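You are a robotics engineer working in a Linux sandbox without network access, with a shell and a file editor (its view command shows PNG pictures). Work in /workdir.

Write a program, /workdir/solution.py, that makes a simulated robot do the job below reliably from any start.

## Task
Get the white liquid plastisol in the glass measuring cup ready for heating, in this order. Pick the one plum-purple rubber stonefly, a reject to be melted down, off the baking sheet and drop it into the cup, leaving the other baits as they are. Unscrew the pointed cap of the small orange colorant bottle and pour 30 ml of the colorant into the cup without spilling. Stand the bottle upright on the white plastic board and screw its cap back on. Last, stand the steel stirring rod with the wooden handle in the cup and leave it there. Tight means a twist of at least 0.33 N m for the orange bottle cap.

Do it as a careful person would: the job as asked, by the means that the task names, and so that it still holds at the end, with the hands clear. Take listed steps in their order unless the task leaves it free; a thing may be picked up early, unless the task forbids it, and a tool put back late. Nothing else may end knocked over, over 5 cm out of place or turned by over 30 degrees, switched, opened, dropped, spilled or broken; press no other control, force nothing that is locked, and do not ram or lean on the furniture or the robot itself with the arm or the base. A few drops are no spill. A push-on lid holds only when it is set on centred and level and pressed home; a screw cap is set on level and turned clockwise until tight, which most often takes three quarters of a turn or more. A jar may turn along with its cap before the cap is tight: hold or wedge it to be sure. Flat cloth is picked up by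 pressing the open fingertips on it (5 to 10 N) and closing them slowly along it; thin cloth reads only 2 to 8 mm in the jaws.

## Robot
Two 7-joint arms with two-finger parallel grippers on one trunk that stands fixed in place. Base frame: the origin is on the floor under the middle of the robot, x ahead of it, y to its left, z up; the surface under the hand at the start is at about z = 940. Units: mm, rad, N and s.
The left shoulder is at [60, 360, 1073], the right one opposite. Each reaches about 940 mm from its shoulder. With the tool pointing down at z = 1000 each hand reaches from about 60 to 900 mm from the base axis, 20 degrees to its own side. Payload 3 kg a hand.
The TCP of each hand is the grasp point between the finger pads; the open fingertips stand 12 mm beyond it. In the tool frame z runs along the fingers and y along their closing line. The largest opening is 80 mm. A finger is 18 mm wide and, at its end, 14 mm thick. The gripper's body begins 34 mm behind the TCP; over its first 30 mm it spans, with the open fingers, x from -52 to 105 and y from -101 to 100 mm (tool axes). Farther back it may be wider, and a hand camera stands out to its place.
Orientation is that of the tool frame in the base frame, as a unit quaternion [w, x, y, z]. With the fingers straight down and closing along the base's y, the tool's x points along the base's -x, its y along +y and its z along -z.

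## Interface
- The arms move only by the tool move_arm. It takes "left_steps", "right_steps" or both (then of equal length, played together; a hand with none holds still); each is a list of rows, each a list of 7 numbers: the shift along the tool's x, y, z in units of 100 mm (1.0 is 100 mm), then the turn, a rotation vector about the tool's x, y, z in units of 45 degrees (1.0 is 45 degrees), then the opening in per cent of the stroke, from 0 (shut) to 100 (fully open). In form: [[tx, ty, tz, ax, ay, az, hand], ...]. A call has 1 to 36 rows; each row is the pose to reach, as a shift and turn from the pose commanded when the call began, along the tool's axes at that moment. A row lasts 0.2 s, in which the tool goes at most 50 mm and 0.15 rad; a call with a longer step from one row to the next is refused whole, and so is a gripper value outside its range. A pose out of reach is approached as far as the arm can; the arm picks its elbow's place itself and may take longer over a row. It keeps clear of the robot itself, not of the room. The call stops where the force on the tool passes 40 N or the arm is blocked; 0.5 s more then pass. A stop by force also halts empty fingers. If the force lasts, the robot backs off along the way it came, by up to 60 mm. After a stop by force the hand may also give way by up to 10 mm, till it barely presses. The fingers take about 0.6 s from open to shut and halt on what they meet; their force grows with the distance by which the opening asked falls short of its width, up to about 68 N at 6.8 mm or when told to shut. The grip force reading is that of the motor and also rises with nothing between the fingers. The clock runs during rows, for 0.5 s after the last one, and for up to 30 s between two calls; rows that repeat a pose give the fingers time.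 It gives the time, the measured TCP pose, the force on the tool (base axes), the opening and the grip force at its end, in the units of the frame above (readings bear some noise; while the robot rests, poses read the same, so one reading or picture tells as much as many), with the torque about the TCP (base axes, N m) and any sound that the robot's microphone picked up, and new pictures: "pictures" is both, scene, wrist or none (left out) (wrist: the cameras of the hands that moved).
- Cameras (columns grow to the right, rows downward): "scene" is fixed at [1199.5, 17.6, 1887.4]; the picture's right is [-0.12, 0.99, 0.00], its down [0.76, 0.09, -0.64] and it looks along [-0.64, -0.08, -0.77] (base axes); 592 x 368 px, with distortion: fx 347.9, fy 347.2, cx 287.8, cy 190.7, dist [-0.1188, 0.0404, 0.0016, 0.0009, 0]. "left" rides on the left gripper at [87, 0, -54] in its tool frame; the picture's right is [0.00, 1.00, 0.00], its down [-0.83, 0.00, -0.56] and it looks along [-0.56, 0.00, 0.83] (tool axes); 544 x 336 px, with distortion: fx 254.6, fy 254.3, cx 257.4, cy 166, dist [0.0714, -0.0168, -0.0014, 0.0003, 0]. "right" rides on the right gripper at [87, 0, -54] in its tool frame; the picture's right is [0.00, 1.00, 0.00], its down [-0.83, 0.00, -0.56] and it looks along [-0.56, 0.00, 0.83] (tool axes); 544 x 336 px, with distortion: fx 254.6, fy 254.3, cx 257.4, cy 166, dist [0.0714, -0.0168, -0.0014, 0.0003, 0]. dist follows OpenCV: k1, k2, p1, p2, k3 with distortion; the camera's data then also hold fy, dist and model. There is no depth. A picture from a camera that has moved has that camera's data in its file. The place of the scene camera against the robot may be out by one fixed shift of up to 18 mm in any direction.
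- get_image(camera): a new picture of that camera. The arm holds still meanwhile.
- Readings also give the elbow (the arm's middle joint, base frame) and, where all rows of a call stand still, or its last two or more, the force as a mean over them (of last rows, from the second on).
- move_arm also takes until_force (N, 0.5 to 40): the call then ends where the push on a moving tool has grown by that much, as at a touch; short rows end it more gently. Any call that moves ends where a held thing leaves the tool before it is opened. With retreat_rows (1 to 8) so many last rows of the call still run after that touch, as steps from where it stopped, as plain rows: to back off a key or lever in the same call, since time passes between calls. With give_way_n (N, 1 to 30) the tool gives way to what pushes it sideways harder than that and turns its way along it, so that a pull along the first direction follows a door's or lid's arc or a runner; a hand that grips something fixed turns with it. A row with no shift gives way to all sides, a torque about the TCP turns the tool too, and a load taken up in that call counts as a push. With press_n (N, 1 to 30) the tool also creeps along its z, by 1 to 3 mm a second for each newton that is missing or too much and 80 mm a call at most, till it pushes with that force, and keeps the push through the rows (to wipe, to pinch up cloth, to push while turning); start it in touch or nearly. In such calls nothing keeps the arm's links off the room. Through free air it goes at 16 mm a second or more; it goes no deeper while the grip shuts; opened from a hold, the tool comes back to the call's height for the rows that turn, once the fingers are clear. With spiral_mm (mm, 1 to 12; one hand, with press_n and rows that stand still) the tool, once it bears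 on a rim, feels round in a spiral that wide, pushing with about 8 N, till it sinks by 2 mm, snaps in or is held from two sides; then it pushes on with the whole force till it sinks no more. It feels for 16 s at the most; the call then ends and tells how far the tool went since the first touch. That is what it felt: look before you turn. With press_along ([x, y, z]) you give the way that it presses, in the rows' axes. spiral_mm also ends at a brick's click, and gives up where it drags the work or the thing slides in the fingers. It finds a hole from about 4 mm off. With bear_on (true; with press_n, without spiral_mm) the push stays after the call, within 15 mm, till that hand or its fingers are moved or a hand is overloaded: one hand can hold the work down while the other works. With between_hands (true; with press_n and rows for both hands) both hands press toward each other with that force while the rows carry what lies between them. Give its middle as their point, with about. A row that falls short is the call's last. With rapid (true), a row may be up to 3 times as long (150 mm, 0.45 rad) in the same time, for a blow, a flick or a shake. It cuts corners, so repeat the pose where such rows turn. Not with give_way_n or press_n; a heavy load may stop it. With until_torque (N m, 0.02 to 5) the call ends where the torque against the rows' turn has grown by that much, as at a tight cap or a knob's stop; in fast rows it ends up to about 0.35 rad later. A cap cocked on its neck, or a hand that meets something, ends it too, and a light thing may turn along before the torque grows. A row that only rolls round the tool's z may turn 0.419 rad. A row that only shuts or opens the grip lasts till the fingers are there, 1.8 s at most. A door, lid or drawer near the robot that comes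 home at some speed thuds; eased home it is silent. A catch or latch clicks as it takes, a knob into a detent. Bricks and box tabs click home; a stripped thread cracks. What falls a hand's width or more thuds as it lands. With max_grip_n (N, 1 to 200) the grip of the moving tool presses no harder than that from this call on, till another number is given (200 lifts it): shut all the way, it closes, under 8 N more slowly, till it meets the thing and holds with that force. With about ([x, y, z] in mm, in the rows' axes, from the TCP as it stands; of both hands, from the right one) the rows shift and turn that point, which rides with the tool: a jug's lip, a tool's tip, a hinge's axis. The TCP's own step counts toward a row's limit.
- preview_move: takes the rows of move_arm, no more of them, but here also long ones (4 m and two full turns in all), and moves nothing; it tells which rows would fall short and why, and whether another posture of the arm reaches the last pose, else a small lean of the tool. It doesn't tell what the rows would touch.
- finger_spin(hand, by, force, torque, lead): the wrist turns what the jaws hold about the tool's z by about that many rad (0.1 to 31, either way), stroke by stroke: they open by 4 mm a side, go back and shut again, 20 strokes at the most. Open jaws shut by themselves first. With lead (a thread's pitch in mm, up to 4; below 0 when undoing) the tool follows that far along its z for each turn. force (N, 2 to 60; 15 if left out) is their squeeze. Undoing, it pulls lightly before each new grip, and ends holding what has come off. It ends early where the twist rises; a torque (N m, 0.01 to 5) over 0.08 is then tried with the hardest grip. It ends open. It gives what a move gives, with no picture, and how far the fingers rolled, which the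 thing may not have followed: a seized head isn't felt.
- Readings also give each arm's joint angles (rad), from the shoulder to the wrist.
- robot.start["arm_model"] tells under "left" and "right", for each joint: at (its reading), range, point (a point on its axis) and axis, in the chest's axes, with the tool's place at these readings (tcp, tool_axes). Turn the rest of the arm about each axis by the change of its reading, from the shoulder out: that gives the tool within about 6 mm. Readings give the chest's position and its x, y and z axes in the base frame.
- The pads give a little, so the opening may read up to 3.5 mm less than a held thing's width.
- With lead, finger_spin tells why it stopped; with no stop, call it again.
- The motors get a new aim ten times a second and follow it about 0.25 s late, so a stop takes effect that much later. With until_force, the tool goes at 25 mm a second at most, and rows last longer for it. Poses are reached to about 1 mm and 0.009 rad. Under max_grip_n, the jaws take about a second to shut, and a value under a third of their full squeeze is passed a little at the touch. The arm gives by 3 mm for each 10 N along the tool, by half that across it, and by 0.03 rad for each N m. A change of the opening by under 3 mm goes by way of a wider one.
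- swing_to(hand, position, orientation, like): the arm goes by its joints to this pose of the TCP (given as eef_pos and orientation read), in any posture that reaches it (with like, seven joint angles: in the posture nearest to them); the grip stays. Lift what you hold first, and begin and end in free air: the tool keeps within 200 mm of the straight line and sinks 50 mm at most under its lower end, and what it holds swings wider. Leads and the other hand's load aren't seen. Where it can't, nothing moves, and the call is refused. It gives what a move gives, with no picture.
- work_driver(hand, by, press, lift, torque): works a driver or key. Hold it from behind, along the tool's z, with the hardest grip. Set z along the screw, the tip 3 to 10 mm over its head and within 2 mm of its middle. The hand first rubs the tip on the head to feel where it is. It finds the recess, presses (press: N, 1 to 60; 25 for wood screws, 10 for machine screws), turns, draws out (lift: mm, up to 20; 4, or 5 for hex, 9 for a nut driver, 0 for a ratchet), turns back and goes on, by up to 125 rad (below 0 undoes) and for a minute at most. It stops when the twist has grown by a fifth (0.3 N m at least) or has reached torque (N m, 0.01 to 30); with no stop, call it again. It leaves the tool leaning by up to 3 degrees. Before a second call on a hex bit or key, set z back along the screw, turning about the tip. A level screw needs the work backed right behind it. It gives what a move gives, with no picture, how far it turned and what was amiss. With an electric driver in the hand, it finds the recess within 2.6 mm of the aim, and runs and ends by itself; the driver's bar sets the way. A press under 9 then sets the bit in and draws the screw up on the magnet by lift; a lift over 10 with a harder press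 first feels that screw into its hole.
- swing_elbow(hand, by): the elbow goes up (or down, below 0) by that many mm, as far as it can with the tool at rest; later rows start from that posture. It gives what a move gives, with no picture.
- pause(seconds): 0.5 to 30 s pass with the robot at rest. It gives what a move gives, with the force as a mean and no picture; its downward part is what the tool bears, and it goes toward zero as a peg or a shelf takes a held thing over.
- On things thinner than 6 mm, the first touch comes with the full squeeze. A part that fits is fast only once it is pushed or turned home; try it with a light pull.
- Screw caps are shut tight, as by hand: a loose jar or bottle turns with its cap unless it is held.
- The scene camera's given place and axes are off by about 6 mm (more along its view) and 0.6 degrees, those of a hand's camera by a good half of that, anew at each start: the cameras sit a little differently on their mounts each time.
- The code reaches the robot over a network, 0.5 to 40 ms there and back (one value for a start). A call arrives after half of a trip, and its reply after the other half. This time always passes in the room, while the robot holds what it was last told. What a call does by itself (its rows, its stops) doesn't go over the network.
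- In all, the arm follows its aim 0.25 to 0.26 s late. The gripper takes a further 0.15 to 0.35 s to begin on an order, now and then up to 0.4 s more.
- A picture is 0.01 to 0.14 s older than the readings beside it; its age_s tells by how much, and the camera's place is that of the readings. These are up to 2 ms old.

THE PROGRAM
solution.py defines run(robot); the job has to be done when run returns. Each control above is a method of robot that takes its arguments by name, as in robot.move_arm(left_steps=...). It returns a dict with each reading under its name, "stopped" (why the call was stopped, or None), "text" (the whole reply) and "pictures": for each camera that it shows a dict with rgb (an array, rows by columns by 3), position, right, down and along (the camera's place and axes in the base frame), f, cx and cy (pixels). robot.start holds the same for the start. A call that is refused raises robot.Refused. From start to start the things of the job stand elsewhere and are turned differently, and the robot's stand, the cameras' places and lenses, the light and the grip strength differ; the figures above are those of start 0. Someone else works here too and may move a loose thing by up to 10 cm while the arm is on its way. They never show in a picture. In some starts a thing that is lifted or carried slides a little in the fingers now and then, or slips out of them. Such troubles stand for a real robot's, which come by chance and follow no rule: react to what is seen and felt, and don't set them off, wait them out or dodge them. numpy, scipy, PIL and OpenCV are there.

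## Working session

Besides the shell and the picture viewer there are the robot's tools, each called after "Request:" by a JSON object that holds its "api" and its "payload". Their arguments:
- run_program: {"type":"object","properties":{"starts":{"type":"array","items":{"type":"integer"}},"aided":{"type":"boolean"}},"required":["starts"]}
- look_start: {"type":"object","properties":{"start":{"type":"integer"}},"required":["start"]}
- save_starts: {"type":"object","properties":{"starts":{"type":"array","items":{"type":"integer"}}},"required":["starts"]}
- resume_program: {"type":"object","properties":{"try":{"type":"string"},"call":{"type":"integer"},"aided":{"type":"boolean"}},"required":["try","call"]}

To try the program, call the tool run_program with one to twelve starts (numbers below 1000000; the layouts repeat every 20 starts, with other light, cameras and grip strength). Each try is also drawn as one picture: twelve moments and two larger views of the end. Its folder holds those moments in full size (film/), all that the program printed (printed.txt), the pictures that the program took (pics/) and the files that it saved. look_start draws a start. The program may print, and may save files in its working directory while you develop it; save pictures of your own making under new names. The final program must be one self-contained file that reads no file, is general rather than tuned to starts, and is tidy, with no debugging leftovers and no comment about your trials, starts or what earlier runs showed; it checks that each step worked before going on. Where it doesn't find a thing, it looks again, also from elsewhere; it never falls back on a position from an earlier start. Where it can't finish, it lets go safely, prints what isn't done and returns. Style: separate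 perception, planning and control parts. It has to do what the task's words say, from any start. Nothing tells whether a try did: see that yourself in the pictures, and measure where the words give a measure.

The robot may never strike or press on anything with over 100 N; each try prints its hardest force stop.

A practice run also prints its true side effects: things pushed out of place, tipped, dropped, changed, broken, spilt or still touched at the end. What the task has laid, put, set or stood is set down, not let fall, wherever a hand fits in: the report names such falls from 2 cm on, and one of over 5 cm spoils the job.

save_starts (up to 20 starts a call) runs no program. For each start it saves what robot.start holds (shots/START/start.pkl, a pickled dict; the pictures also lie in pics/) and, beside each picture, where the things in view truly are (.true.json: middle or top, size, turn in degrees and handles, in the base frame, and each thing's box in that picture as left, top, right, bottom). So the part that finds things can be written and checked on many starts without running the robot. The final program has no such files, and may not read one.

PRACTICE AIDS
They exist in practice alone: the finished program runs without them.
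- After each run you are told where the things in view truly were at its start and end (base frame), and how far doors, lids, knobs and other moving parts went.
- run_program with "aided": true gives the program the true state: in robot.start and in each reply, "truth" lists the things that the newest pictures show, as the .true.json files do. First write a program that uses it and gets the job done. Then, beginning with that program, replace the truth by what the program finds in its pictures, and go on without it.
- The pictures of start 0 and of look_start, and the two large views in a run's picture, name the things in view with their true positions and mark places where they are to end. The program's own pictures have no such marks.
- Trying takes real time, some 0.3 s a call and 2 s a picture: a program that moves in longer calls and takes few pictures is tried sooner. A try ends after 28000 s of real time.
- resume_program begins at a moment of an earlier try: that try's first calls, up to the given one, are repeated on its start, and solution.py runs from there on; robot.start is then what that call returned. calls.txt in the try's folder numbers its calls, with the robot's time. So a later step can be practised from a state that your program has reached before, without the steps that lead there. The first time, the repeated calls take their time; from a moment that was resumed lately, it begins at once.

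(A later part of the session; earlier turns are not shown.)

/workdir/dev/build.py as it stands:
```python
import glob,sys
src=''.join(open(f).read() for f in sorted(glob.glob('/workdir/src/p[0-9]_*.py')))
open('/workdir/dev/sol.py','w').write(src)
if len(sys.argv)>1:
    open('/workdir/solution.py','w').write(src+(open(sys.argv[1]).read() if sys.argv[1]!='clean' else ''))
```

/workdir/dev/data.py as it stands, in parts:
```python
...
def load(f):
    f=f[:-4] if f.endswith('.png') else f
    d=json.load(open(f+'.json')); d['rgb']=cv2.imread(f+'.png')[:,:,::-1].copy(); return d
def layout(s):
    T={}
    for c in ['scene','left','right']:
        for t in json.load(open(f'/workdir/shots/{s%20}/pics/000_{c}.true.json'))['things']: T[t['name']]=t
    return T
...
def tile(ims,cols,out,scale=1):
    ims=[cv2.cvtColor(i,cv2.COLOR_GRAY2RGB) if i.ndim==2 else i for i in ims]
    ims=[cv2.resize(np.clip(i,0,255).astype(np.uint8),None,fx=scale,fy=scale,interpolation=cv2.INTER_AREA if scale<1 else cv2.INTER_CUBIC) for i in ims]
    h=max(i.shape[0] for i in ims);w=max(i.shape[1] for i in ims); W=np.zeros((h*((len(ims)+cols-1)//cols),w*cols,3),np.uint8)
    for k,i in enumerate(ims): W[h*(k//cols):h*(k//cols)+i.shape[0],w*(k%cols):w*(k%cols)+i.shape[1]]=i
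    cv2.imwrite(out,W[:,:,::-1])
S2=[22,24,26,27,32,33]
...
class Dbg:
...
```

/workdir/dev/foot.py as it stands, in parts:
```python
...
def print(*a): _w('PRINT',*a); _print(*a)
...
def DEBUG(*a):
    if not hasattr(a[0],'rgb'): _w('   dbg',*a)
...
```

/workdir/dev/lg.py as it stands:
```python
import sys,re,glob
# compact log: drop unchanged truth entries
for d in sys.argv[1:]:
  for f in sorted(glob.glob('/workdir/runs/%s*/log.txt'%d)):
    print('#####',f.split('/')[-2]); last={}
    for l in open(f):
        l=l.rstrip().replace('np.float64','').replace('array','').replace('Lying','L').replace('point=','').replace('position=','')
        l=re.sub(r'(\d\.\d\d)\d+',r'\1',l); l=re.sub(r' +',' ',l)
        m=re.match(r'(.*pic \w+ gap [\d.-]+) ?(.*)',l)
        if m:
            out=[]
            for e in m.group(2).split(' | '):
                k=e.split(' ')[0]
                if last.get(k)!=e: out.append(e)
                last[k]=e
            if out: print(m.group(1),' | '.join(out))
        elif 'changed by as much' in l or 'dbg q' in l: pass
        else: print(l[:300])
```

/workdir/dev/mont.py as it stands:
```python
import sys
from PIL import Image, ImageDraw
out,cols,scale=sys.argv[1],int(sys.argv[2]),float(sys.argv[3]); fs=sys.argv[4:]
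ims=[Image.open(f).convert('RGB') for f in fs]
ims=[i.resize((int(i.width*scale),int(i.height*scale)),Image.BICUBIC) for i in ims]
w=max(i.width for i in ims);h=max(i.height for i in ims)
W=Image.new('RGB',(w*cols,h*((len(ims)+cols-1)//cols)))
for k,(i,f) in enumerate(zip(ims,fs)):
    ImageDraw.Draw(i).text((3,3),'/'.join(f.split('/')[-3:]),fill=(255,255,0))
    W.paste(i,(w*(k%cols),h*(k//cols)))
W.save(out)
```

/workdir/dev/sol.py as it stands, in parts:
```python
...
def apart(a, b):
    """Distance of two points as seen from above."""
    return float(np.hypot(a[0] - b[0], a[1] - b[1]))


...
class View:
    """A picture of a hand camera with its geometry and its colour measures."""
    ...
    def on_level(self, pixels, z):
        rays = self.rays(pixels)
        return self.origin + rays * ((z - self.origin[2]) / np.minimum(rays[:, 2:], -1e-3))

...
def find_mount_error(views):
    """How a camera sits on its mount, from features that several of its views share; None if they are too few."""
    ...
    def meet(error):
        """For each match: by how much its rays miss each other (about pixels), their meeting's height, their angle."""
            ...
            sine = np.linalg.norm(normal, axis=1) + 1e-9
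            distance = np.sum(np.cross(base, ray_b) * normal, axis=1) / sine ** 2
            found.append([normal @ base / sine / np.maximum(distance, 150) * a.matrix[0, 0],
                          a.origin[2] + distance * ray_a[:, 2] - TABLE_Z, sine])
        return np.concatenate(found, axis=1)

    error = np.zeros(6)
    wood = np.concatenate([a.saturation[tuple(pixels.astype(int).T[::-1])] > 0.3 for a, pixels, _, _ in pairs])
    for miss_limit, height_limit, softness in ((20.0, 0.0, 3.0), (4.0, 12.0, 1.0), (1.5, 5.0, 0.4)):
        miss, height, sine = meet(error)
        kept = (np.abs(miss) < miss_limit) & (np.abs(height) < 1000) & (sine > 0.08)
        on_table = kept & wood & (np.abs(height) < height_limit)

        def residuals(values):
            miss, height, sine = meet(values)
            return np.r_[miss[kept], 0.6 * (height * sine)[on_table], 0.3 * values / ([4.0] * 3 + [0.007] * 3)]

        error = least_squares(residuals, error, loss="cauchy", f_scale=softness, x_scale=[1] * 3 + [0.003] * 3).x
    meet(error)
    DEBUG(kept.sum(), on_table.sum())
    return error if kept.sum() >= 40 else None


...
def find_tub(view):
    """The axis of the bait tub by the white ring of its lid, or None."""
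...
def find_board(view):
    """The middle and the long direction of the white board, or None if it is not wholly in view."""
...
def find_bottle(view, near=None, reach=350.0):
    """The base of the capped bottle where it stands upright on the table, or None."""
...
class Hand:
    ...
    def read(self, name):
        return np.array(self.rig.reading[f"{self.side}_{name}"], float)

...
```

```bash
cd /workdir; python3 dev/lg.py 015_start105 | sed -n '/step open_bottle/,$p' | grep -v "ready\|swing_elbow" | cut -c1-200;  python3 dev/lg.py 015_start118 | sed -n '/step open_bottle/,$p' | grep -v "ready\|swing_elbow" | cut -c1-200
```

```text
[39 59s 80] === step open_bottle
[43 68s 92] stand L(([ 740.11, -251.21, 951. ]), yaw=(2.35)) Stand(pose=Pose(([ 672.93, -233.53, 1008. ]), yaw=(2.02), tilt=1.57), joints=([0.69, 0.79, 0.05, 1.38, 2.49, 0.7 , 0.49]))
[47 80s 107] pic right gap 47.8 cap [ 566 5 1080] y-42 t0 r[-1. 2.3 47.2]
[47 80s 108] bottle [565.38 5.9 940. ]
[50 87s 117] pic right gap 47.8 cap [ 566 5 1080] y-42 t0 r[-0.4 -0.5 47.3]
[50 87s 117] bottle [566.87 4.9 940. ]
[53 92s 123] cap gap 22.8
[54 92s 124] pic right gap 22.8 bottle [ 566 6 1003] y-42 t1 r[-0.4 0.5 66.4] | cap [ 566 6 1080] y-42 t1 r[ -0.5 0. -10.6]
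[57 96s 134] pic right gap 22.8 bottle [ 674 -233 1145] y-27 t0 r[-1. -0.2 66.9] | cap [ 673 -233 1222] y-27 t0 r[ -0.5 -0. -10.1]
[62 106s 153] pic left gap 79.9 bottle [ 673 -234 1146] y-27 t0 l[11.7 0.7 69.7] r[-0. -0.4 66.2] | cap [ 673 -233 1223] y-27 t0 r[ -0.9 0.2 -10.8]
[64 109s 159] body gap 42.7 [0.32 0.75 0.64 1.27 2.22 0.34 0.45]
[65 109s 160] pic left gap 42.7 bottle [ 673 -233 1146] y-27 t0 l[12.1 0.2 -2.2] r[-0.3 0.1 66.1] | cap [ 673 -233 1223] y-27 t0 l[89.1 0.1 -2.3] r[ -0.7 -0.1 -10.9]
[68 148s 237] ! finger_spin ['fingers rolled: -7.67', 'strokes: 3', 'stopped: it has come off its thread and is still held']
[68 148s 237] unscrew ['fingers rolled: -7.67', 'strokes: 3', 'stopped: it has come off its thread and is still held'] [-2. 2.6 85.5]
[69 148s 239] pic right gap 23.3 bottle [ 673 -233 1147] y-27 t0 l[11.8 -0.1 -1.8] r[ 0.4 0.9 73.7] | cap [ 672 -232 1233] y41 t0 l[97.8 0.1 -3.2] r[ 0.4 0.1 -12.3]
[71 149s 243] pic left gap 42.7 bottle [ 673 -233 1147] y-27 t0 l[11.7 -0.1 -1.7] r[ -0.1 0.3 108.5] | cap [ 673 -232 1268] y41 t0 r[ 0.8 -0. -12.5]
[74 156s 263] pic right gap 22.9 bottle [ 673 -233 1147] y-27 t0 l[11.7 -0.2 -1.7] | cap [ 649 -381 1252] y-135 t1 r[ 0.2 0.5 -12.4]
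[74 156s 263] === step pour
[76 161s 280] pic left gap 42.7 bottle [ 478 119 1132] y-60 t60 l[11.7 -0.1 -1.4] | cap [ 648 -381 1252] y-135 t1 r[ 0.9 0.7 -12.2]
[76 161s 280] cup there [451.45 69.51 940. ] 0.77
[78 163s 285] pic left gap 42.7 bottle [ 478 122 1118] y-46 t74 l[12.2 0.2 -1.5] | cap [ 649 -381 1252] y-135 t1 r[ 0. 0.4 -12.2]
[79 168s 307] === step stand_bottle
[79 168s 307] stand [0.31 0.76 0.66 1.26 2.21 0.34 0.45] [ 301. 231.9 1254.6]
[80 170s 316] stand [0.56 0.67 0.27 1.31 2.3 0.47 0.61] [ 268. 203.6 1270.7]
[81 170s 317] pic left gap 42.7 bottle [ 672 -236 1143] y-27 t0 l[11.3 0.1 -1.6] | cap [ 648 -381 1253] y-135 t1 r[ 1. 0.5 -13. ]
[82 172s 326] room 37.21
[83 174s 334] stood True [-0.33 1.63 -5.2 ] [0.53 0.81 0.26 1.37 2.43 0.64 0.4 ]
[87 179s 358] pic left gap 42.6 bottle [ 672 -230 1014] y-27 t0 l[11.2 -0.3 -2. ] | cap [ 648 -381 1253] y-135 t1 r[ 1. 0.4 -13. ]
[87 179s 358] === step close_bottle
[89 183s 383] pic right gap 22.9 bottle [ 672 -230 1014] y-27 t0 l[11. -0.2 -1.9] | cap [ 673 -232 1144] y-29 t1 r[ 0.3 -0.1 -12.3]
[91 187s 395] cap set True [ 0.7 -0.6 134.9]
[92 227s 486] ! finger_spin ['fingers rolled: 8.22', 'strokes: 5', 'stopped: the twist at the wrist rose to the torque asked for']
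[92 227s 486] screw ['fingers rolled: 8.22', 'strokes: 5', 'stopped: the twist at the wrist rose to the torque asked for'] [ -1.6 1.3 132.8]
[93 227s 487] pic left gap 42.5 bottle [ 672 -230 1014] y-27 t0 l[11. -0.3 -2. ] r[-1.2 0.1 69.8] | cap [ 672 -230 1091] y-142 t0 l[88. -0.3 -2.2] r[-1.1 0.4 -7.2]
[100 242s 509] === step stand_rod
[102 244s 513] pic left gap 79.2 bottle [ 672 -230 1014] y-27 t0 | cap [ 672 -230 1091] y-142 t0
[102 244s 518] rod? L(([312.52, 115.75, 951. ]), yaw=0.77) 2.36
[102 244s 518] rod L(([312.52, 115.75, 951. ]), yaw=0.77) RodPlan(side='left', grip=Pose(([282.57, 86.31, 955. ]), yaw=(0.77), tilt=(-0.13)), yaw=(1.02))
[106 253s 527] pic left gap 33.4 rod [338 141 948] y45 t0 l[-68.5 0.8 78. ]
[106 253s 528] rod close L(([315.04, 118.18, 951. ]), yaw=0.76) 1.89
[108 257s 535] ! move_arm ['stops so far: 1, the hardest at 40 N', 'stopped in row 6 (left hand): the force on the tool passed its limit at 40 N (the readings are from after the stop); the commanded p
[109 258s 537] ! move_arm ['stops so far: 1, the hardest at 40 N']
[110 259s 539] ! move_arm ['stops so far: 1, the hardest at 40 N']
[110 259s 539] rod gap 17.3
[111 259s 540] pic left gap 17.3 rod [338 141 948] y44 t0 l[-70.2 0.6 17.3]
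[112 262s 544] ! move_arm ['stops so far: 1, the hardest at 40 N']
[113 262s 545] pic left gap 17.3 rod [ 338 142 1185] y44 t0 l[-70.5 -0.2 17.9]
[114 265s 551] ! move_arm ['stops so far: 1, the hardest at 40 N']
[115 266s 554] ! move_arm ['stops so far: 1, the hardest at 40 N']
[116 266s 555] pic left gap 17.3 rod [ 439 43 1180] y60 t74 l[-70.1 0. 17.6]
[117 268s 559] ! move_arm ['stops so far: 1, the hardest at 40 N']
[118 273s 571] rod down [ 1.2 0.58 -14.34]
[119 273s 572] pic left gap 17.3 rod [ 436 40 1043] y59 t58 l[-70.7 0.3 17.5]
[120 274s 576] ! move_arm ['stops so far: 1, the hardest at 40 N']
[121 275s 578] ! pause ['stops so far: 1, the hardest at 40 N']
[122 277s 580] ! move_arm ['stops so far: 1, the hardest at 40 N']
[123 277s 581] pic left gap 34.1 rod [ 433 41 1035] y62 t51
[124 278s 583] ! move_arm ['stops so far: 1, the hardest at 40 N']
[125 279s 584] ! move_arm ['stops so far: 1, the hardest at 40 N']
[127 282s 588] ! move_arm ['stops so far: 1, the hardest at 40 N']
[127 282s 588] PRINT Done.
[39 61s 83] === step open_bottle
[43 70s 96] stand L(([ 777.14, -289.2 , 951. ]), yaw=(2.35)) Stand(pose=Pose(([ 688.75, -292.74, 1008. ]), yaw=(1.90), tilt=1.57), joints=([0.75, 1.02, 0.01, 1. , 2.27, 0.65, 0.75]))
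[47 83s 111] pic right gap 48.4 cap [ 563 -104 1080] y141 t0 r[-0.2 0.5 46.6]
[47 83s 111] bottle [ 562.53 -105.34 940. ]
[50 90s 120] pic right gap 48.4 cap [ 563 -104 1080] y141 t0 r[-0.4 1.3 46.7]
[50 90s 120] bottle [ 562.91 -105.04 940. ]
[53 95s 126] cap gap 22.7
[54 95s 127] pic right gap 22.7 bottle [ 563 -105 1003] y141 t1 r[-0.6 0.8 68.3] | cap [ 563 -106 1080] y141 t1 r[-0.7 -0.1 -8.7]
[57 99s 138] pic right gap 22.7 bottle [ 689 -292 1141] y150 t0 r[-0.5 1. 67.7] | cap [ 690 -292 1218] y150 t0 r[-1.2 0.3 -9.3]
[62 109s 158] pic left gap 80.0 bottle [ 689 -292 1141] y150 t0 l[ 7.2 -0.1 69.3] r[-0.7 1.2 67.7] | cap [ 690 -293 1218] y150 t0 l[84.2 -0.3 70.4] r[-1.1 -0.5 -9.3]
[64 113s 166] body gap 42.1 [0.72 0.89 0.1 0.96 2.02 0.5 0.98]
[65 113s 167] pic left gap 42.1 bottle [ 690 -292 1141] y150 t0 l[ 6.7 -0.3 -1.1] r[-1.1 0.2 68.4] | cap [ 690 -292 1218] y150 t0 l[83.7 -0.3 -1.1] r[-1.2 -0.1 -8.6]
[68 153s 251] ! finger_spin ['fingers rolled: -7.85', 'strokes: 4', 'stopped: it has come off its thread and is still held']
[68 153s 251] unscrew ['fingers rolled: -7.85', 'strokes: 4', 'stopped: it has come off its thread and is still held'] [-0.5 2.3 82.8]
[69 153s 252] pic right gap 23.1 bottle [ 690 -292 1142] y150 t0 l[ 6.6 -0.4 -0.6] r[ 0.1 1.9 76.2] | cap [ 690 -290 1229] y-136 t1 l[93.6 -1.2 -2.6] r[ 0.8 -0.2 -10.8]
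[71 155s 258] pic left gap 41.7 bottle [ 690 -292 1143] y150 t0 l[ 7.6 -0.4 -0.6] | cap [ 689 -291 1265] y-136 t1 r[ 0.4 0.1 -11.2]
[74 162s 281] pic right gap 22.7 bottle [ 690 -292 1142] y150 t0 l[ 6.7 -0.3 -0.6] | cap [ 684 -420 1252] y46 t1 r[ 2. -0.3 -10.2]
[74 162s 282] === step pour
[76 166s 301] pic left gap 42.0 bottle [ 528 48 1128] y122 t60 l[ 7.3 -0.3 -0.1] | cap [ 684 -420 1251] y46 t1 r[ 2.1 0.2 -9.7]
[76 166s 301] cup there [497.67 -1.37 940. ] 0.63
[78 168s 307] pic left gap 42.0 bottle [ 529 53 1114] y135 t75 l[ 6.6 0.1 -0.2] | cap [ 684 -420 1251] y46 t1 r[ 2.1 0.2 -9.6]
[79 174s 324] === step stand_bottle
[79 174s 324] stand [0.71 0.89 0.12 0.97 2.01 0.5 0.97] [ 275.8 158.2 1210.3]
[80 174s 330] stand [0.71 0.89 0.12 0.97 2.01 0.5 0.98] [ 275.8 158.2 1210.3]
[81 174s 331] pic left gap 41.5 bottle [ 689 -292 1142] y152 t0 l[ 7.2 -0.5 -0.5] | cap [ 684 -420 1251] y46 t1 r[ 2.2 -0.1 -9.8]
[82 176s 340] room 16.8
[83 179s 350] stood True [-0.95 -0.36 -0.9 ] [0.68 1.03 0.15 0.99 2.19 0.61 0.71]
[87 183s 373] pic left gap 42.4 bottle [ 685 -287 1014] y133 t0 l[ 6.8 0.8 -6.7] | cap [ 684 -420 1251] y46 t1 r[ 2.2 -0.1 -9.7]
[87 183s 373] === step close_bottle
[89 187s 390] pic right gap 22.7 cap [ 687 -295 1141] y145 t1 r[ 0.9 0.3 -10.4]
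[91 191s 401] cap set True [ 0.9 0.2 137.4]
[92 247s 548] ! finger_spin ['heard: thud', 'fingers rolled: 4.36', 'strokes: 5', 'stopped: the twist at the wrist rose to the torque asked for']
[92 247s 548] screw ['fingers rolled: 4.36', 'strokes: 5', 'stopped: the twist at the wrist rose to the torque asked for'] [ -2.1 4.5 130. ]
[93 247s 550] pic left gap 42.2 bottle [ 685 -287 1014] y132 t0 l[ 6.7 0.2 -6.9] r[-2. -0.3 67. ] | cap [ 770 -325 959] y-27 t108 l[-48.4 -68. 56.5]
[101 267s 590] ! move_arm ['the left forearm leant on something, up to 109 N', 'hardest press of base, trunk or arm so far: 32 N', 'stops so far: 1', 'stopped in row 14 (left hand): the arm was blocke
[101 267s 590] PRINT Not done: screwing the cap on; standing the rod in the cup. Reason: the left hand ended 88 mm short (stopped in row 14 (left hand): the arm was blocked (forearm on something outsi
```

```bash
cd /workdir; sed -n '/step open_bottle/,$p' runs/015_start112/log.txt | grep -v "pic" | head -20 | cut -c1-200; for s in 104 110; do python3 dev/lg.py 015_start$s | sed -n '/step stand_rod/,$p' | head -9 | cut -c1-220; done; grep -h "cap set\|screw\|stood\|rod down\|fly gap\|cup there" runs/015_start1{02,04,08,10}/log.txt | cut -c1-170
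```

```text
[39 60s 83] === step open_bottle
[43 68s 93] stand Lying(point=array([ 738.79, -196.05,  951.  ]), yaw=np.float64(2.356194490192345)) Stand(pose=Pose(position=array([ 650.4 , -199.58, 1008.  ]), yaw=np.float64(-3.3764191178185543), t
[47 79s 104]    dbg q 0.85 0.20
[47 79s 104] bottle None
[51 87s 112]    dbg q 0.76 0.35
[53 90s 116]    dbg q 0.79 0.20
[53 90s 116] bottle None
[56 93s 121]    dbg q 0.73 0.38
[59 101s 129]    dbg q 0.83 0.20
[59 101s 129] bottle None
[63 109s 139]    dbg q 0.75 0.41
[65 112s 143]    dbg q 0.83 0.20
[65 112s 143] bottle None
[68 115s 148]    dbg q 0.74 0.36
[70 120s 153]    dbg q 0.76 0.17
[70 120s 153] bottle None
[73 125s 159]    dbg q 0.75 0.34
[73 125s 159] PRINT Trying again: the bottle cannot be made out steadily.
[76 133s 168]    dbg q 0.83 0.22
[76 133s 168] bottle None
[100 256s 483] === step stand_rod
[102 259s 486] pic left gap 80.0 bottle [ 684 -247 1014] y-91 t0 | cap [ 684 -247 1091] y129 t0
[102 259s 490] rod? L(([390.48, 181.12, 951. ]), yaw=0.83) 2.49
[102 259s 490] rod L(([390.48, 181.12, 951. ]), yaw=0.83) None
[104 264s 498] shift (Pose(([454.04, 251.72, 955. ]), yaw=(0.83), tilt=0.0), Pose(([599.75, -46.39, 955. ]), yaw=(0.34), tilt=0.0), L(([510.48, -78.88, 951. ]), yaw=(0.34)))
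[107 269s 503] pic left gap 33.3 rod [414 209 948] y48 t0 l[60.5 1.6 65.9]
[107 269s 504] rod close L(([404.71, 207.77, 951. ]), yaw=-2.30) 1.01
[107 269s 504] PRINT Trying again: the rod is no longer where it was.
[110 274s 510] pic left gap 33.3 rod [414 209 948] y48 t0
[102 249s 540] === step stand_rod
[104 251s 543] pic left gap 80.0 bottle [ 685 -247 1014] y-165 t0 | cap [ 685 -247 1091] y106 t0
[104 251s 547] rod? L(([345.73, 78.86, 951. ]), yaw=0.77) 2.05
[104 251s 547] rod L(([345.73, 78.86, 951. ]), yaw=0.77) None
[106 257s 555] shift (Pose(([434.89, 166.47, 955. ]), yaw=(0.77), tilt=0.0), Pose(([628.23, -32.89, 955. ]), yaw=(1.04), tilt=0.0), L(([ 565.73, -141.14, 951. ]), yaw=(1.04)))
[109 261s 560] rod close L(([359.95, 125.71, 951. ]), yaw=-2.45) 0.93
[109 261s 560] PRINT Trying again: the rod is no longer where it was.
[112 266s 573] rod? L(([345.69, 78.64, 951. ]), yaw=0.77) 2.07
[112 266s 573] rod L(([345.69, 78.64, 951. ]), yaw=0.77) None
[30 49s 59] fly gap 6.0 6.0
[34 54s 68] cup there [358.69   7.83 940.  ] 1.08
[68 153s 242] unscrew ['fingers rolled: -7.679', 'strokes: 3', 'stopped: it has come off its thread and is still held'] [-2.9  3.8 82. ]
[76 167s 288] cup there [275.69  86.83 940.  ] 0.54
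[83 180s 340] stood True [-0.02 -1.11 -0.7 ] [0.36 0.74 0.46 1.54 2.61 0.63 0.13]
[91 193s 390] cap set True [  0.8   0.4 137.1]
[92 233s 461] screw ['fingers rolled: 8.203', 'strokes: 5', 'stopped: the twist at the wrist rose to the torque asked for'] [ -1.4   2.  134.3]
[120 287s 551] rod down [ -0.56  -0.12 -12.57]
[30 47s 57] fly gap 6.1 6.1
[34 52s 65] cup there [468.21 100.22 940.  ] 1.24
[68 150s 231] unscrew ['fingers rolled: -7.679', 'strokes: 3', 'stopped: it has come off its thread and is still held'] [-1.1  0.4 83.7]
[76 164s 276] cup there [466.71  98.22 940.  ] 0.74
[83 178s 317] stood True [-0.77  0.05 -0.4 ] [0.6  0.86 0.21 1.27 2.58 0.58 0.32]
[91 190s 379] cap set True [ -0.5   0.8 138.6]
[92 240s 456] screw ['fingers rolled: 8.378', 'strokes: 6', 'stopped: the twist at the wrist rose to the torque asked for'] [  0.5  -0.8 134.5]
[30 49s 57] fly gap 6.0 6.0
[34 54s 66] cup there [405.86 -31.26 940.  ] 1.0
[68 151s 229] unscrew ['fingers rolled: -7.854', 'strokes: 4', 'stopped: it has come off its thread and is still held'] [ 1.5 -0.4 82.3]
[76 164s 273] cup there [338.86  11.24 940.  ] 0.64
[83 177s 316] stood True [ 0.01  0.99 -0.8 ] [0.35 0.73 0.41 1.55 2.62 0.64 0.15]
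[91 190s 382] cap set True [ -0.9  -0.4 133.3]
[92 226s 452] screw ['fingers rolled: 4.363', 'strokes: 5', 'stopped: the twist at the wrist rose to the torque asked for'] [ -1.1   0.8 130.9]
[119 280s 544] rod down [ -0.45   0.59 -15.26]
[32 50s 66] fly gap 6.4 6.4
[36 55s 74] cup there [426.44  15.77 940.  ] 1.24
[70 154s 251] unscrew ['fingers rolled: -7.679', 'strokes: 3', 'stopped: it has come off its thread and is still held'] [ 1.7 -0.4 82.7]
[78 167s 302] cup there [423.44  19.77 940.  ] 0.91
[85 181s 367] stood True [-1.58  0.6  -0.2 ] [0.59 0.87 0.21 1.26 2.58 0.58 0.32]
[93 193s 434] cap set True [ -0.3   1.  140.5]
[94 234s 514] screw ['fingers rolled: 8.395', 'strokes: 5', 'stopped: the twist at the wrist rose to the torque asked for'] [  0.1  -0.5 136. ]
```

```bash
cd /workdir; ls runs/015_start118/film runs/015_start112/pics/*.png | head -40 | tr '\n' ' '; grep "forearm" runs/015_start118/log.txt | head -1 | cut -c1-400; tail -8 runs/015_start118/calls.txt; python3 dev/mont.py /tmp/m.png 3 1 $(ls runs/015_start118/film/*.png | tail -3) $(ls runs/015_start112/pics/*right.png | sed -n '7,9p')
```

```text
runs/015_start112/pics/000_left.png runs/015_start112/pics/000_right.png runs/015_start112/pics/000_scene.png runs/015_start112/pics/003_right.png runs/015_start112/pics/006_right.png runs/015_start112/pics/008_right.png runs/015_start112/pics/011_right.png runs/015_start112/pics/015_left.png runs/015_start112/pics/017_left.png runs/015_start112/pics/020_left.png runs/015_start112/pics/022_left.png runs/015_start112/pics/025_left.png runs/015_start112/pics/030_left.png runs/015_start112/pics/037_left.png runs/015_start112/pics/039_left.png runs/015_start112/pics/042_left.png runs/015_start112/pics/048_left.png runs/015_start112/pics/053_right.png runs/015_start112/pics/059_right.png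 runs/015_start112/pics/064_right.png runs/015_start112/pics/066_right.png runs/015_start112/pics/070_right.png runs/015_start112/pics/074_right.png runs/015_start112/pics/079_right.png runs/015_start112/pics/081_right.png runs/015_start112/pics/085_right.png runs/015_start112/pics/087_right.png runs/015_start112/pics/091_right.png runs/015_start112/pics/095_right.png runs/015_start112/pics/100_right.png runs/015_start112/pics/102_right.png runs/015_start112/pics/105_right.png runs/015_start112/pics/109_right.png runs/015_start112/pics/114_right.png runs/015_start112/pics/116_right.png runs/015_start112/pics/119_right.png runs/015_start112/pics/121_right.png runs/015_start112/pics/126_right.png runs/015_start112/pics/131_right.png runs/015_start112/pics/133_right.png [101 267s 590]   ! move_arm ['the left forearm leant on something, up to 109 N', 'hardest press of base, trunk or arm so far: 32 N', 'stops so far: 1', 'stopped in row 14 (left hand): the arm was blocked (forearm on something outside); the commanded pose is now the measured one']
94 248.2 s move_arm
95 249.3 s move_arm
96 253.0 s move_arm
97 253.9 s move_arm
98 255.2 s move_arm
99 257.9 s move_arm
100 262.5 s move_arm
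101 266.6 s move_arm
```

View /tmp/m.png

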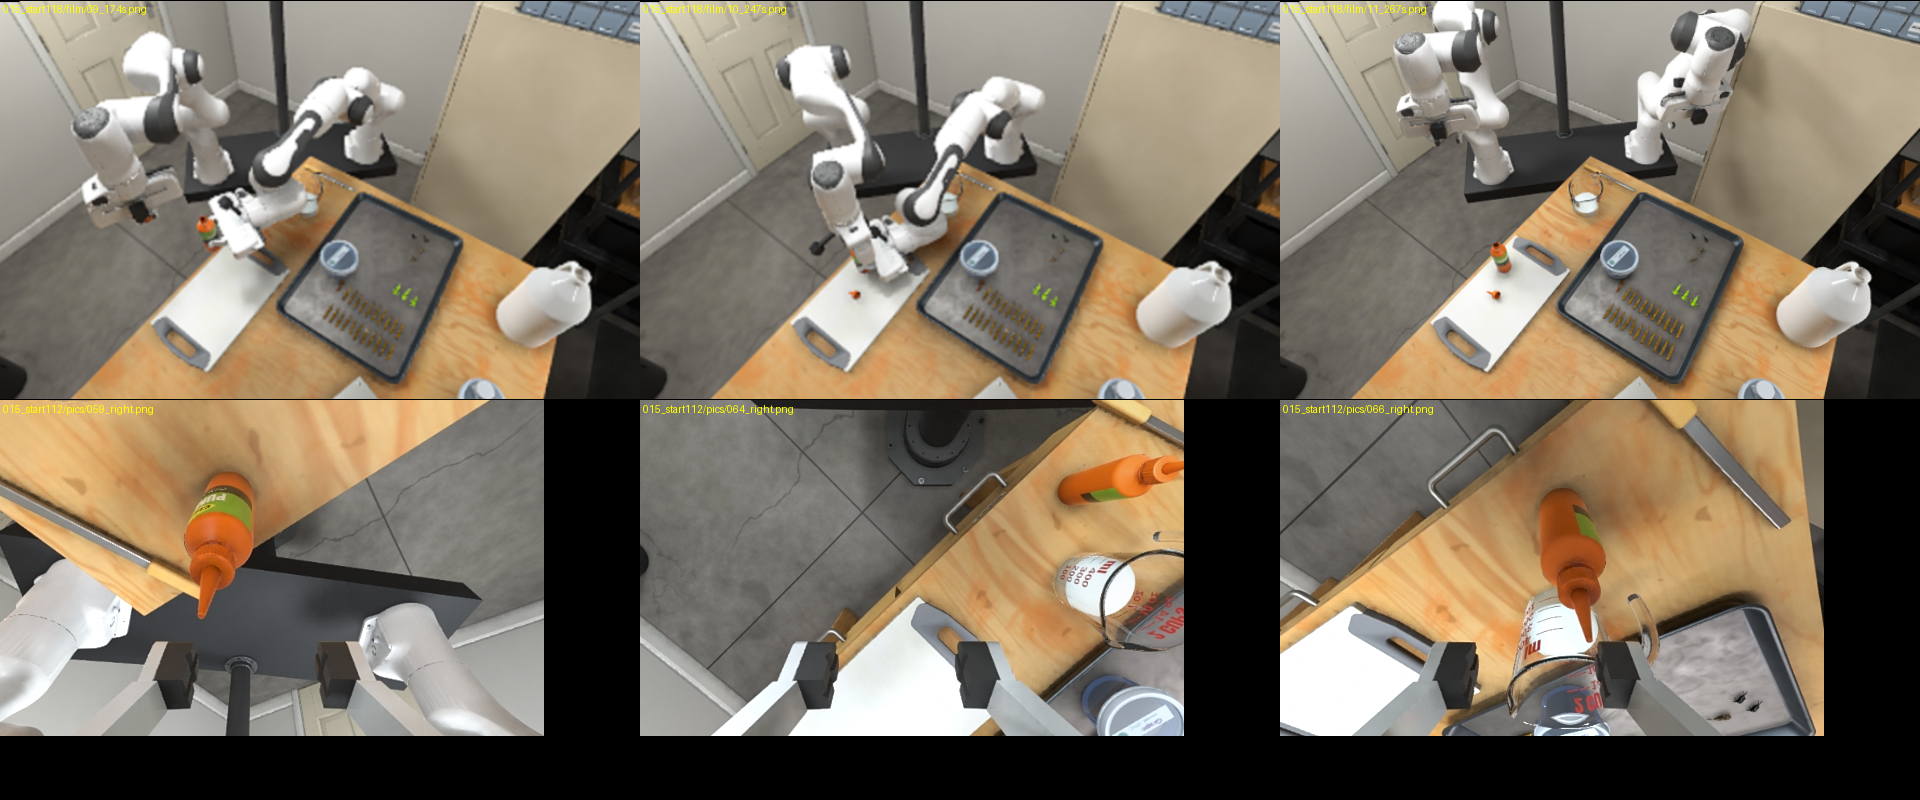

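```bash
cd /workdir; grep -n "dbg" runs/015_start1*/log.txt | grep -v " q " | awk '{print $1,$(NF-1),$NF}' | tr '\n' ';'; cat > dev/k6.py <<'E'
import sys,pickle; sys.path.insert(0,'/workdir/dev')
from data import *
import sol; from sol import *
np.set_printoptions(precision=2,suppress=True,linewidth=160)
D=Dbg(); sol.DEBUG=D
for s in (101,102,104,105,108,110,112,118,119):
    d,hands,reading,n=pickle.load(open(f'runs/015_start{s}/state_open_bottle.pkl','rb'))
    print(s,[np.r_[hands[h][0][:3],np.degrees(hands[h][0][3:])] for h in hands],'tub',d['tub'],'board',d['board'][2]['point'],layout(s)['white board']['top'])
d,hands,reading,n=pickle.load(open(f'runs/015_start112/state_open_bottle.pkl','rb'))
for n in ('059','064','066'):
    v=View(load(f'runs/015_start112/pics/{n}_right'),48,hands['right'][0]); print(find_bottle(v,np.array([378,76,940.]),130))
tile(D.ims,2,'/tmp/m.png',0.8)
v=View(load('runs/014_start0/pics/136_left'),80,np.zeros(6)); print(v.on_level([[356,68]],0))
E
python3 dev/k6.py
```

```text
runs/015_start101/log.txt:6:[9 242 54;runs/015_start101/log.txt:11:[18 219 78;runs/015_start102/log.txt:6:[9 257 9;runs/015_start102/log.txt:11:[18 212 75;runs/015_start104/log.txt:6:[9 179 60;runs/015_start104/log.txt:11:[18 168 25;runs/015_start105/log.txt:6:[9 253 72;runs/015_start105/log.txt:11:[18 190 53;runs/015_start108/log.txt:6:[9 266 46;runs/015_start108/log.txt:11:[18 224 79;runs/015_start110/log.txt:6:[9 228 25;runs/015_start110/log.txt:11:[18 141 38;runs/015_start112/log.txt:6:[9 221 2;runs/015_start112/log.txt:11:[18 173 41;runs/015_start118/log.txt:6:[9 255 65;runs/015_start118/log.txt:11:[18 169 58;runs/015_start119/log.txt:6:[9 215 39;runs/015_start119/log.txt:11:[18 220 104;101 [array([-1.79,  2.43, -2.6 , -0.03, -0.1 , -0.14]), array([ 4.1 , -0.31,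  4.48, -0.4 , -0.12, -0.12])] tub [701.68  89.1  940.  ] board [ 748.75 -262.56  951.  ] [742.0, -262.0, 950.0]
102 [array([ 2.44,  1.66, -1.47, -0.29,  0.06,  0.03]), array([-0.24, -1.87,  5.3 , -0.47, -0.26,  0.09])] tub [702.3   91.38 940.  ] board [ 748.48 -264.19  951.  ] [743.0, -261.0, 950.0]
104 [array([ 0.27, -1.58,  3.  ,  0.4 ,  0.16, -0.24]), array([-4.58, -0.02,  5.36, -0.02,  0.42, -0.1 ])] tub [739.21  54.06 940.  ] board [ 776.28 -297.7   951.  ] [778.0, -297.0, 950.0]
105 [array([ 0.99,  1.73, -2.88,  0.52, -0.12, -0.14]), array([-1.09,  0.91, -3.91, -0.12, -0.18,  0.09])] tub [702.55  91.85 940.  ] board [ 745.01 -261.92  951.  ] [742.0, -262.0, 950.0]
108 [array([ 1.08, -3.43,  0.2 , -0.11,  0.  , -0.22]), array([ 3.81, -1.52, -0.95, -0.15, -0.66, -0.36])] tub [702.26  89.78 940.  ] board [ 746.62 -263.03  951.  ] [742.0, -262.0, 950.0]
110 [array([ 5.18,  4.3 ,  0.33,  0.19, -0.18, -0.19]), array([ 2.17,  0.64, -7.29, -0.48, -0.29,  0.03])] tub [738.17  55.28 940.  ] board [ 778.2  -297.96  951.  ] [778.0, -297.0, 950.0]
112 [array([-0.45,  0.99, -5.55, -0.1 ,  0.1 ,  0.07]), array([  1.49, -12.02,  25.41,  -0.03,   0.04,  -0.2 ])] tub [702.35 160.83 940.  ] board [ 738.79 -196.05  951.  ] [742.0, -191.0, 950.0]
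118 [array([ 0.74,  0.04, -0.03, -0.15,  0.01,  0.  ]), array([ 1.04, -0.98,  1.25,  0.03,  0.28,  0.11])] tub [738.67  55.89 940.  ] board [ 776.48 -298.11  951.  ] [778.0, -297.0, 950.0]
119 [array([-0.58,  2.14, 11.3 ,  0.39,  0.05,  0.14]), array([ 0.94, -2.02, -3.17, -0.21,  0.29,  0.01])] tub [701.09  91.45 940.  ] board [ 745.66 -264.3   951.  ] [742.0, -262.0, 950.0]
  q 0.85 0.20 None
  q 0.76 0.33 [375.58  49.4  940.  ]
  q 0.83 0.22 None
[[125.48 647.23   0.  ]]
```

View /tmp/m.png

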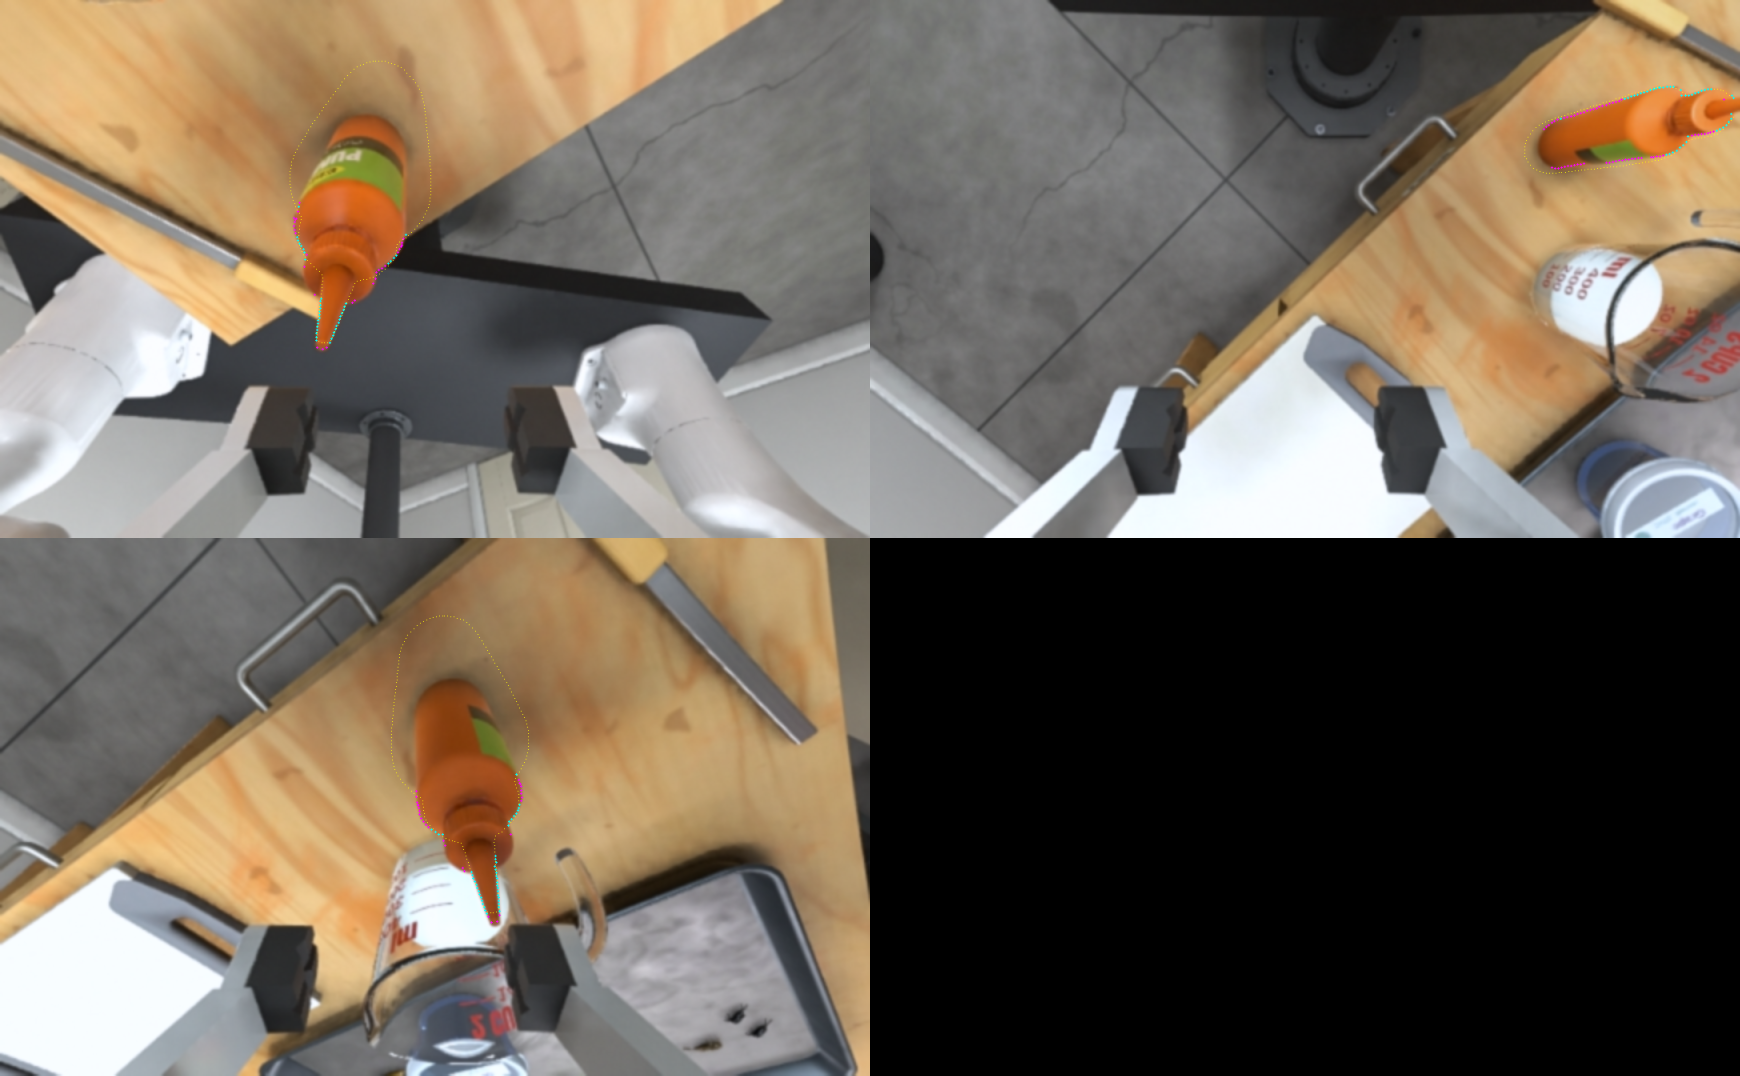

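```bash
cd /workdir; python3 - <<'E'
s=open('src/p1_see.py').read()
old=s[s.index("    for miss_limit, height_limit, softness in"):s.index("        def residuals(values):")]
new='''    for miss_limit, height_limit, softness in ((20.0, 0.0, 3.0), (4.0, 8.0, 1.0), (2.0, 5.0, 0.6), (1.5, 4.0, 0.4)):
        miss, height, sine = meet(error)
        kept = (np.abs(miss) < miss_limit) & (np.abs(height) < 1000) & (sine > 0.08)
        levels = np.arange(-50.0, 50.0)
        table = levels[np.exp(-((height[kept & wood] - levels[:, None]) / 4) ** 2).sum(axis=1).argmax()]
        on_table = kept & wood & (np.abs(height - table) < height_limit)

'''
s=s.replace(old,new)
s=s.replace('''    DEBUG(kept.sum(), on_table.sum())
    return error if kept.sum() >= 40 else None''','''    DEBUG(kept.sum(), on_table.sum())
    return error if kept.sum() >= 40 and on_table.sum() >= 10 else None''')
open('src/p1_see.py','w').write(s)
E
python3 dev/build.py; cat > dev/k7.py <<'E'
import sys,pickle; sys.path.insert(0,'/workdir/dev')
from data import *
import sol; from sol import *
np.set_printoptions(precision=1,suppress=True,linewidth=160)
sol.DEBUG=lambda *a: None if hasattr(a[0],'rgb') or isinstance(a[0],str) else print(*a,end=' ')
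runs=[(s,f'runs/015_start{s}') for s in (101,102,104,105,108,110,112,118,119)]+[(s,f'runs/011_start{s}') for s in S2]
for s,d in runs:
    T=layout(s); b=np.r_[T['orange colorant bottle']['centre'][:2],940]; tub=np.array(T['plum stonefly']['centre'][:2])+[-1,-128]
    for side in ('left','right'):
        F=sorted(glob.glob(f'{d}/pics/*_{side}.png'))[1:5]; V=[View(load(f),0,np.zeros(6)) for f in F]
        print(s,side[0],end=' '); e=find_mount_error(V); print(e[:3],np.degrees(e[3:]),end=' tub ')
        for v in V:
            t=find_tub(v); print('-' if t is None else '%.0f'%apart(t,tub),end=' ')
        print('board',end=' ')
        for v in V:
            t=find_board(v); print('-' if t is None else '%.0f'%apart(t.point,T['white board']['top']),end=' ')
        print()
E
python3 dev/k7.py
```

```text
101 l 219 74 [-1.8  2.4 -2.5] [-0.  -0.1 -0.1] tub - 3 2 1 board - - - - 
101 r 241 52 [ 4.1 -0.3  4.3] [-0.4 -0.1 -0.1] tub 2 - - - board - - 7 11 
102 l 210 72 [ 2.5  1.7 -1.6] [-0.3  0.1  0. ] tub - 6 1 1 board - - - - 
102 r 220 36 [-0.8 -0.7  2.2] [-0.4 -0.2  0.1] tub 2 - - - board - - 7 6 
104 l 165 23 [ 0.4 -1.9  3.1] [ 0.4  0.1 -0.2] tub - - 1 1 board - - - - 
104 r 181 56 [-4.6 -0.   5.3] [-0.   0.4 -0.1] tub - - 4 - board - - 2 11 
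105 l 189 48 [ 0.8  1.8 -2.9] [ 0.5 -0.1 -0.1] tub - 2 2 2 board - - - - 
105 r 253 69 [-1.1  0.9 -3.9] [-0.1 -0.2  0.1] tub 3 - - - board - 31 3 8 
108 l 224 76 [ 1.1 -3.4  0.2] [-0.1 -0.  -0.2] tub - 1 1 1 board - - - - 
108 r 264 43 [ 4.  -1.7 -0.9] [-0.2 -0.7 -0.4] tub 3 - - - board - - 5 10 
110 l 140 33 [5.2 4.3 0.5] [ 0.2 -0.2 -0.2] tub - - 1 2 board - - - - 
110 r 223 22 [ 1.6  1.1 -8.1] [-0.5 -0.2  0. ] tub - - 2 - board - - 1 9 
112 l 174 39 [-0.4  1.1 -5.6] [-0.1  0.1  0.1] tub - 2 1 1 board - - - - 
112 r 233 34 [1.9 0.3 1. ] [0.3 0.1 0.1] tub - - - - board - 21 3 1 
118 l 170 55 [ 0.6 -0.2 -0.1] [-0.2  0.   0. ] tub - - 1 3 board - - - - 
118 r 243 63 [ 1.  -0.9  1.2] [0.  0.3 0.1] tub - - 1 - board - - 2 10 
119 l 220 99 [-0.6  2.2 11.4] [0.4 0.1 0.1] tub - 8 2 1 board - - - - 
119 r 214 36 [ 0.4 -1.7 -3.5] [-0.2  0.4  0. ] tub 2 - - - board - - 4 9 
22 l 170 38 [-3.6 -0.   2.6] [-0.1  0.1 -0.1] tub - 4 2 1 board - - - - 
22 r 229 41 [ 3.4 -0.1 -1.6] [-0.7 -0.3 -0.5] tub 4 - - - board - - 6 8 
24 l 109 10 [ 0.7 -5.6 -5.3] [-0.4 -0.1 -0.6] tub - - 2 3 board - - - - 
24 r 251 69 [ 6.1 -2.7  5.1] [-0.5  0.1 -0.1] tub - - 1 - board - - 2 12 
26 l 198 44 [-4.1 -0.6 -3.7] [-0.   0.4 -0.3] tub - 2 2 1 board - - - - 
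26 r 190 29 [-2.   2.4 -1.2] [-0.2  0.2  0.2] tub 3 - - - board - - 4 7 
27 l 156 18 [-3.3  1.3  6.2] [ 0.   0.1 -0. ] tub - 6 2 2 board - - - - 
27 r 245 19 [ 4.5 -0.8 -5.9] [-0.8 -0.  -0.1] tub - - - - board - - 1 2 
32 l 167 29 [ 0.5 -0.   1.9] [0.1 0.  0.3] tub - 1 0 0 board - - - - 
32 r 225 35 [-2.2 -3.6 -0.4] [ 0.1 -0.2 -0.2] tub - - - - board - 18 4 2 
33 l 150 38 [3.6 7.6 5.9] [0.3 0.2 0.4] tub - 4 1 1 board - - - - 
33 r 277 53 [4.8 1.4 2.6] [-0.7 -0.2  0.1] tub - - - - board - - 1 2 
```

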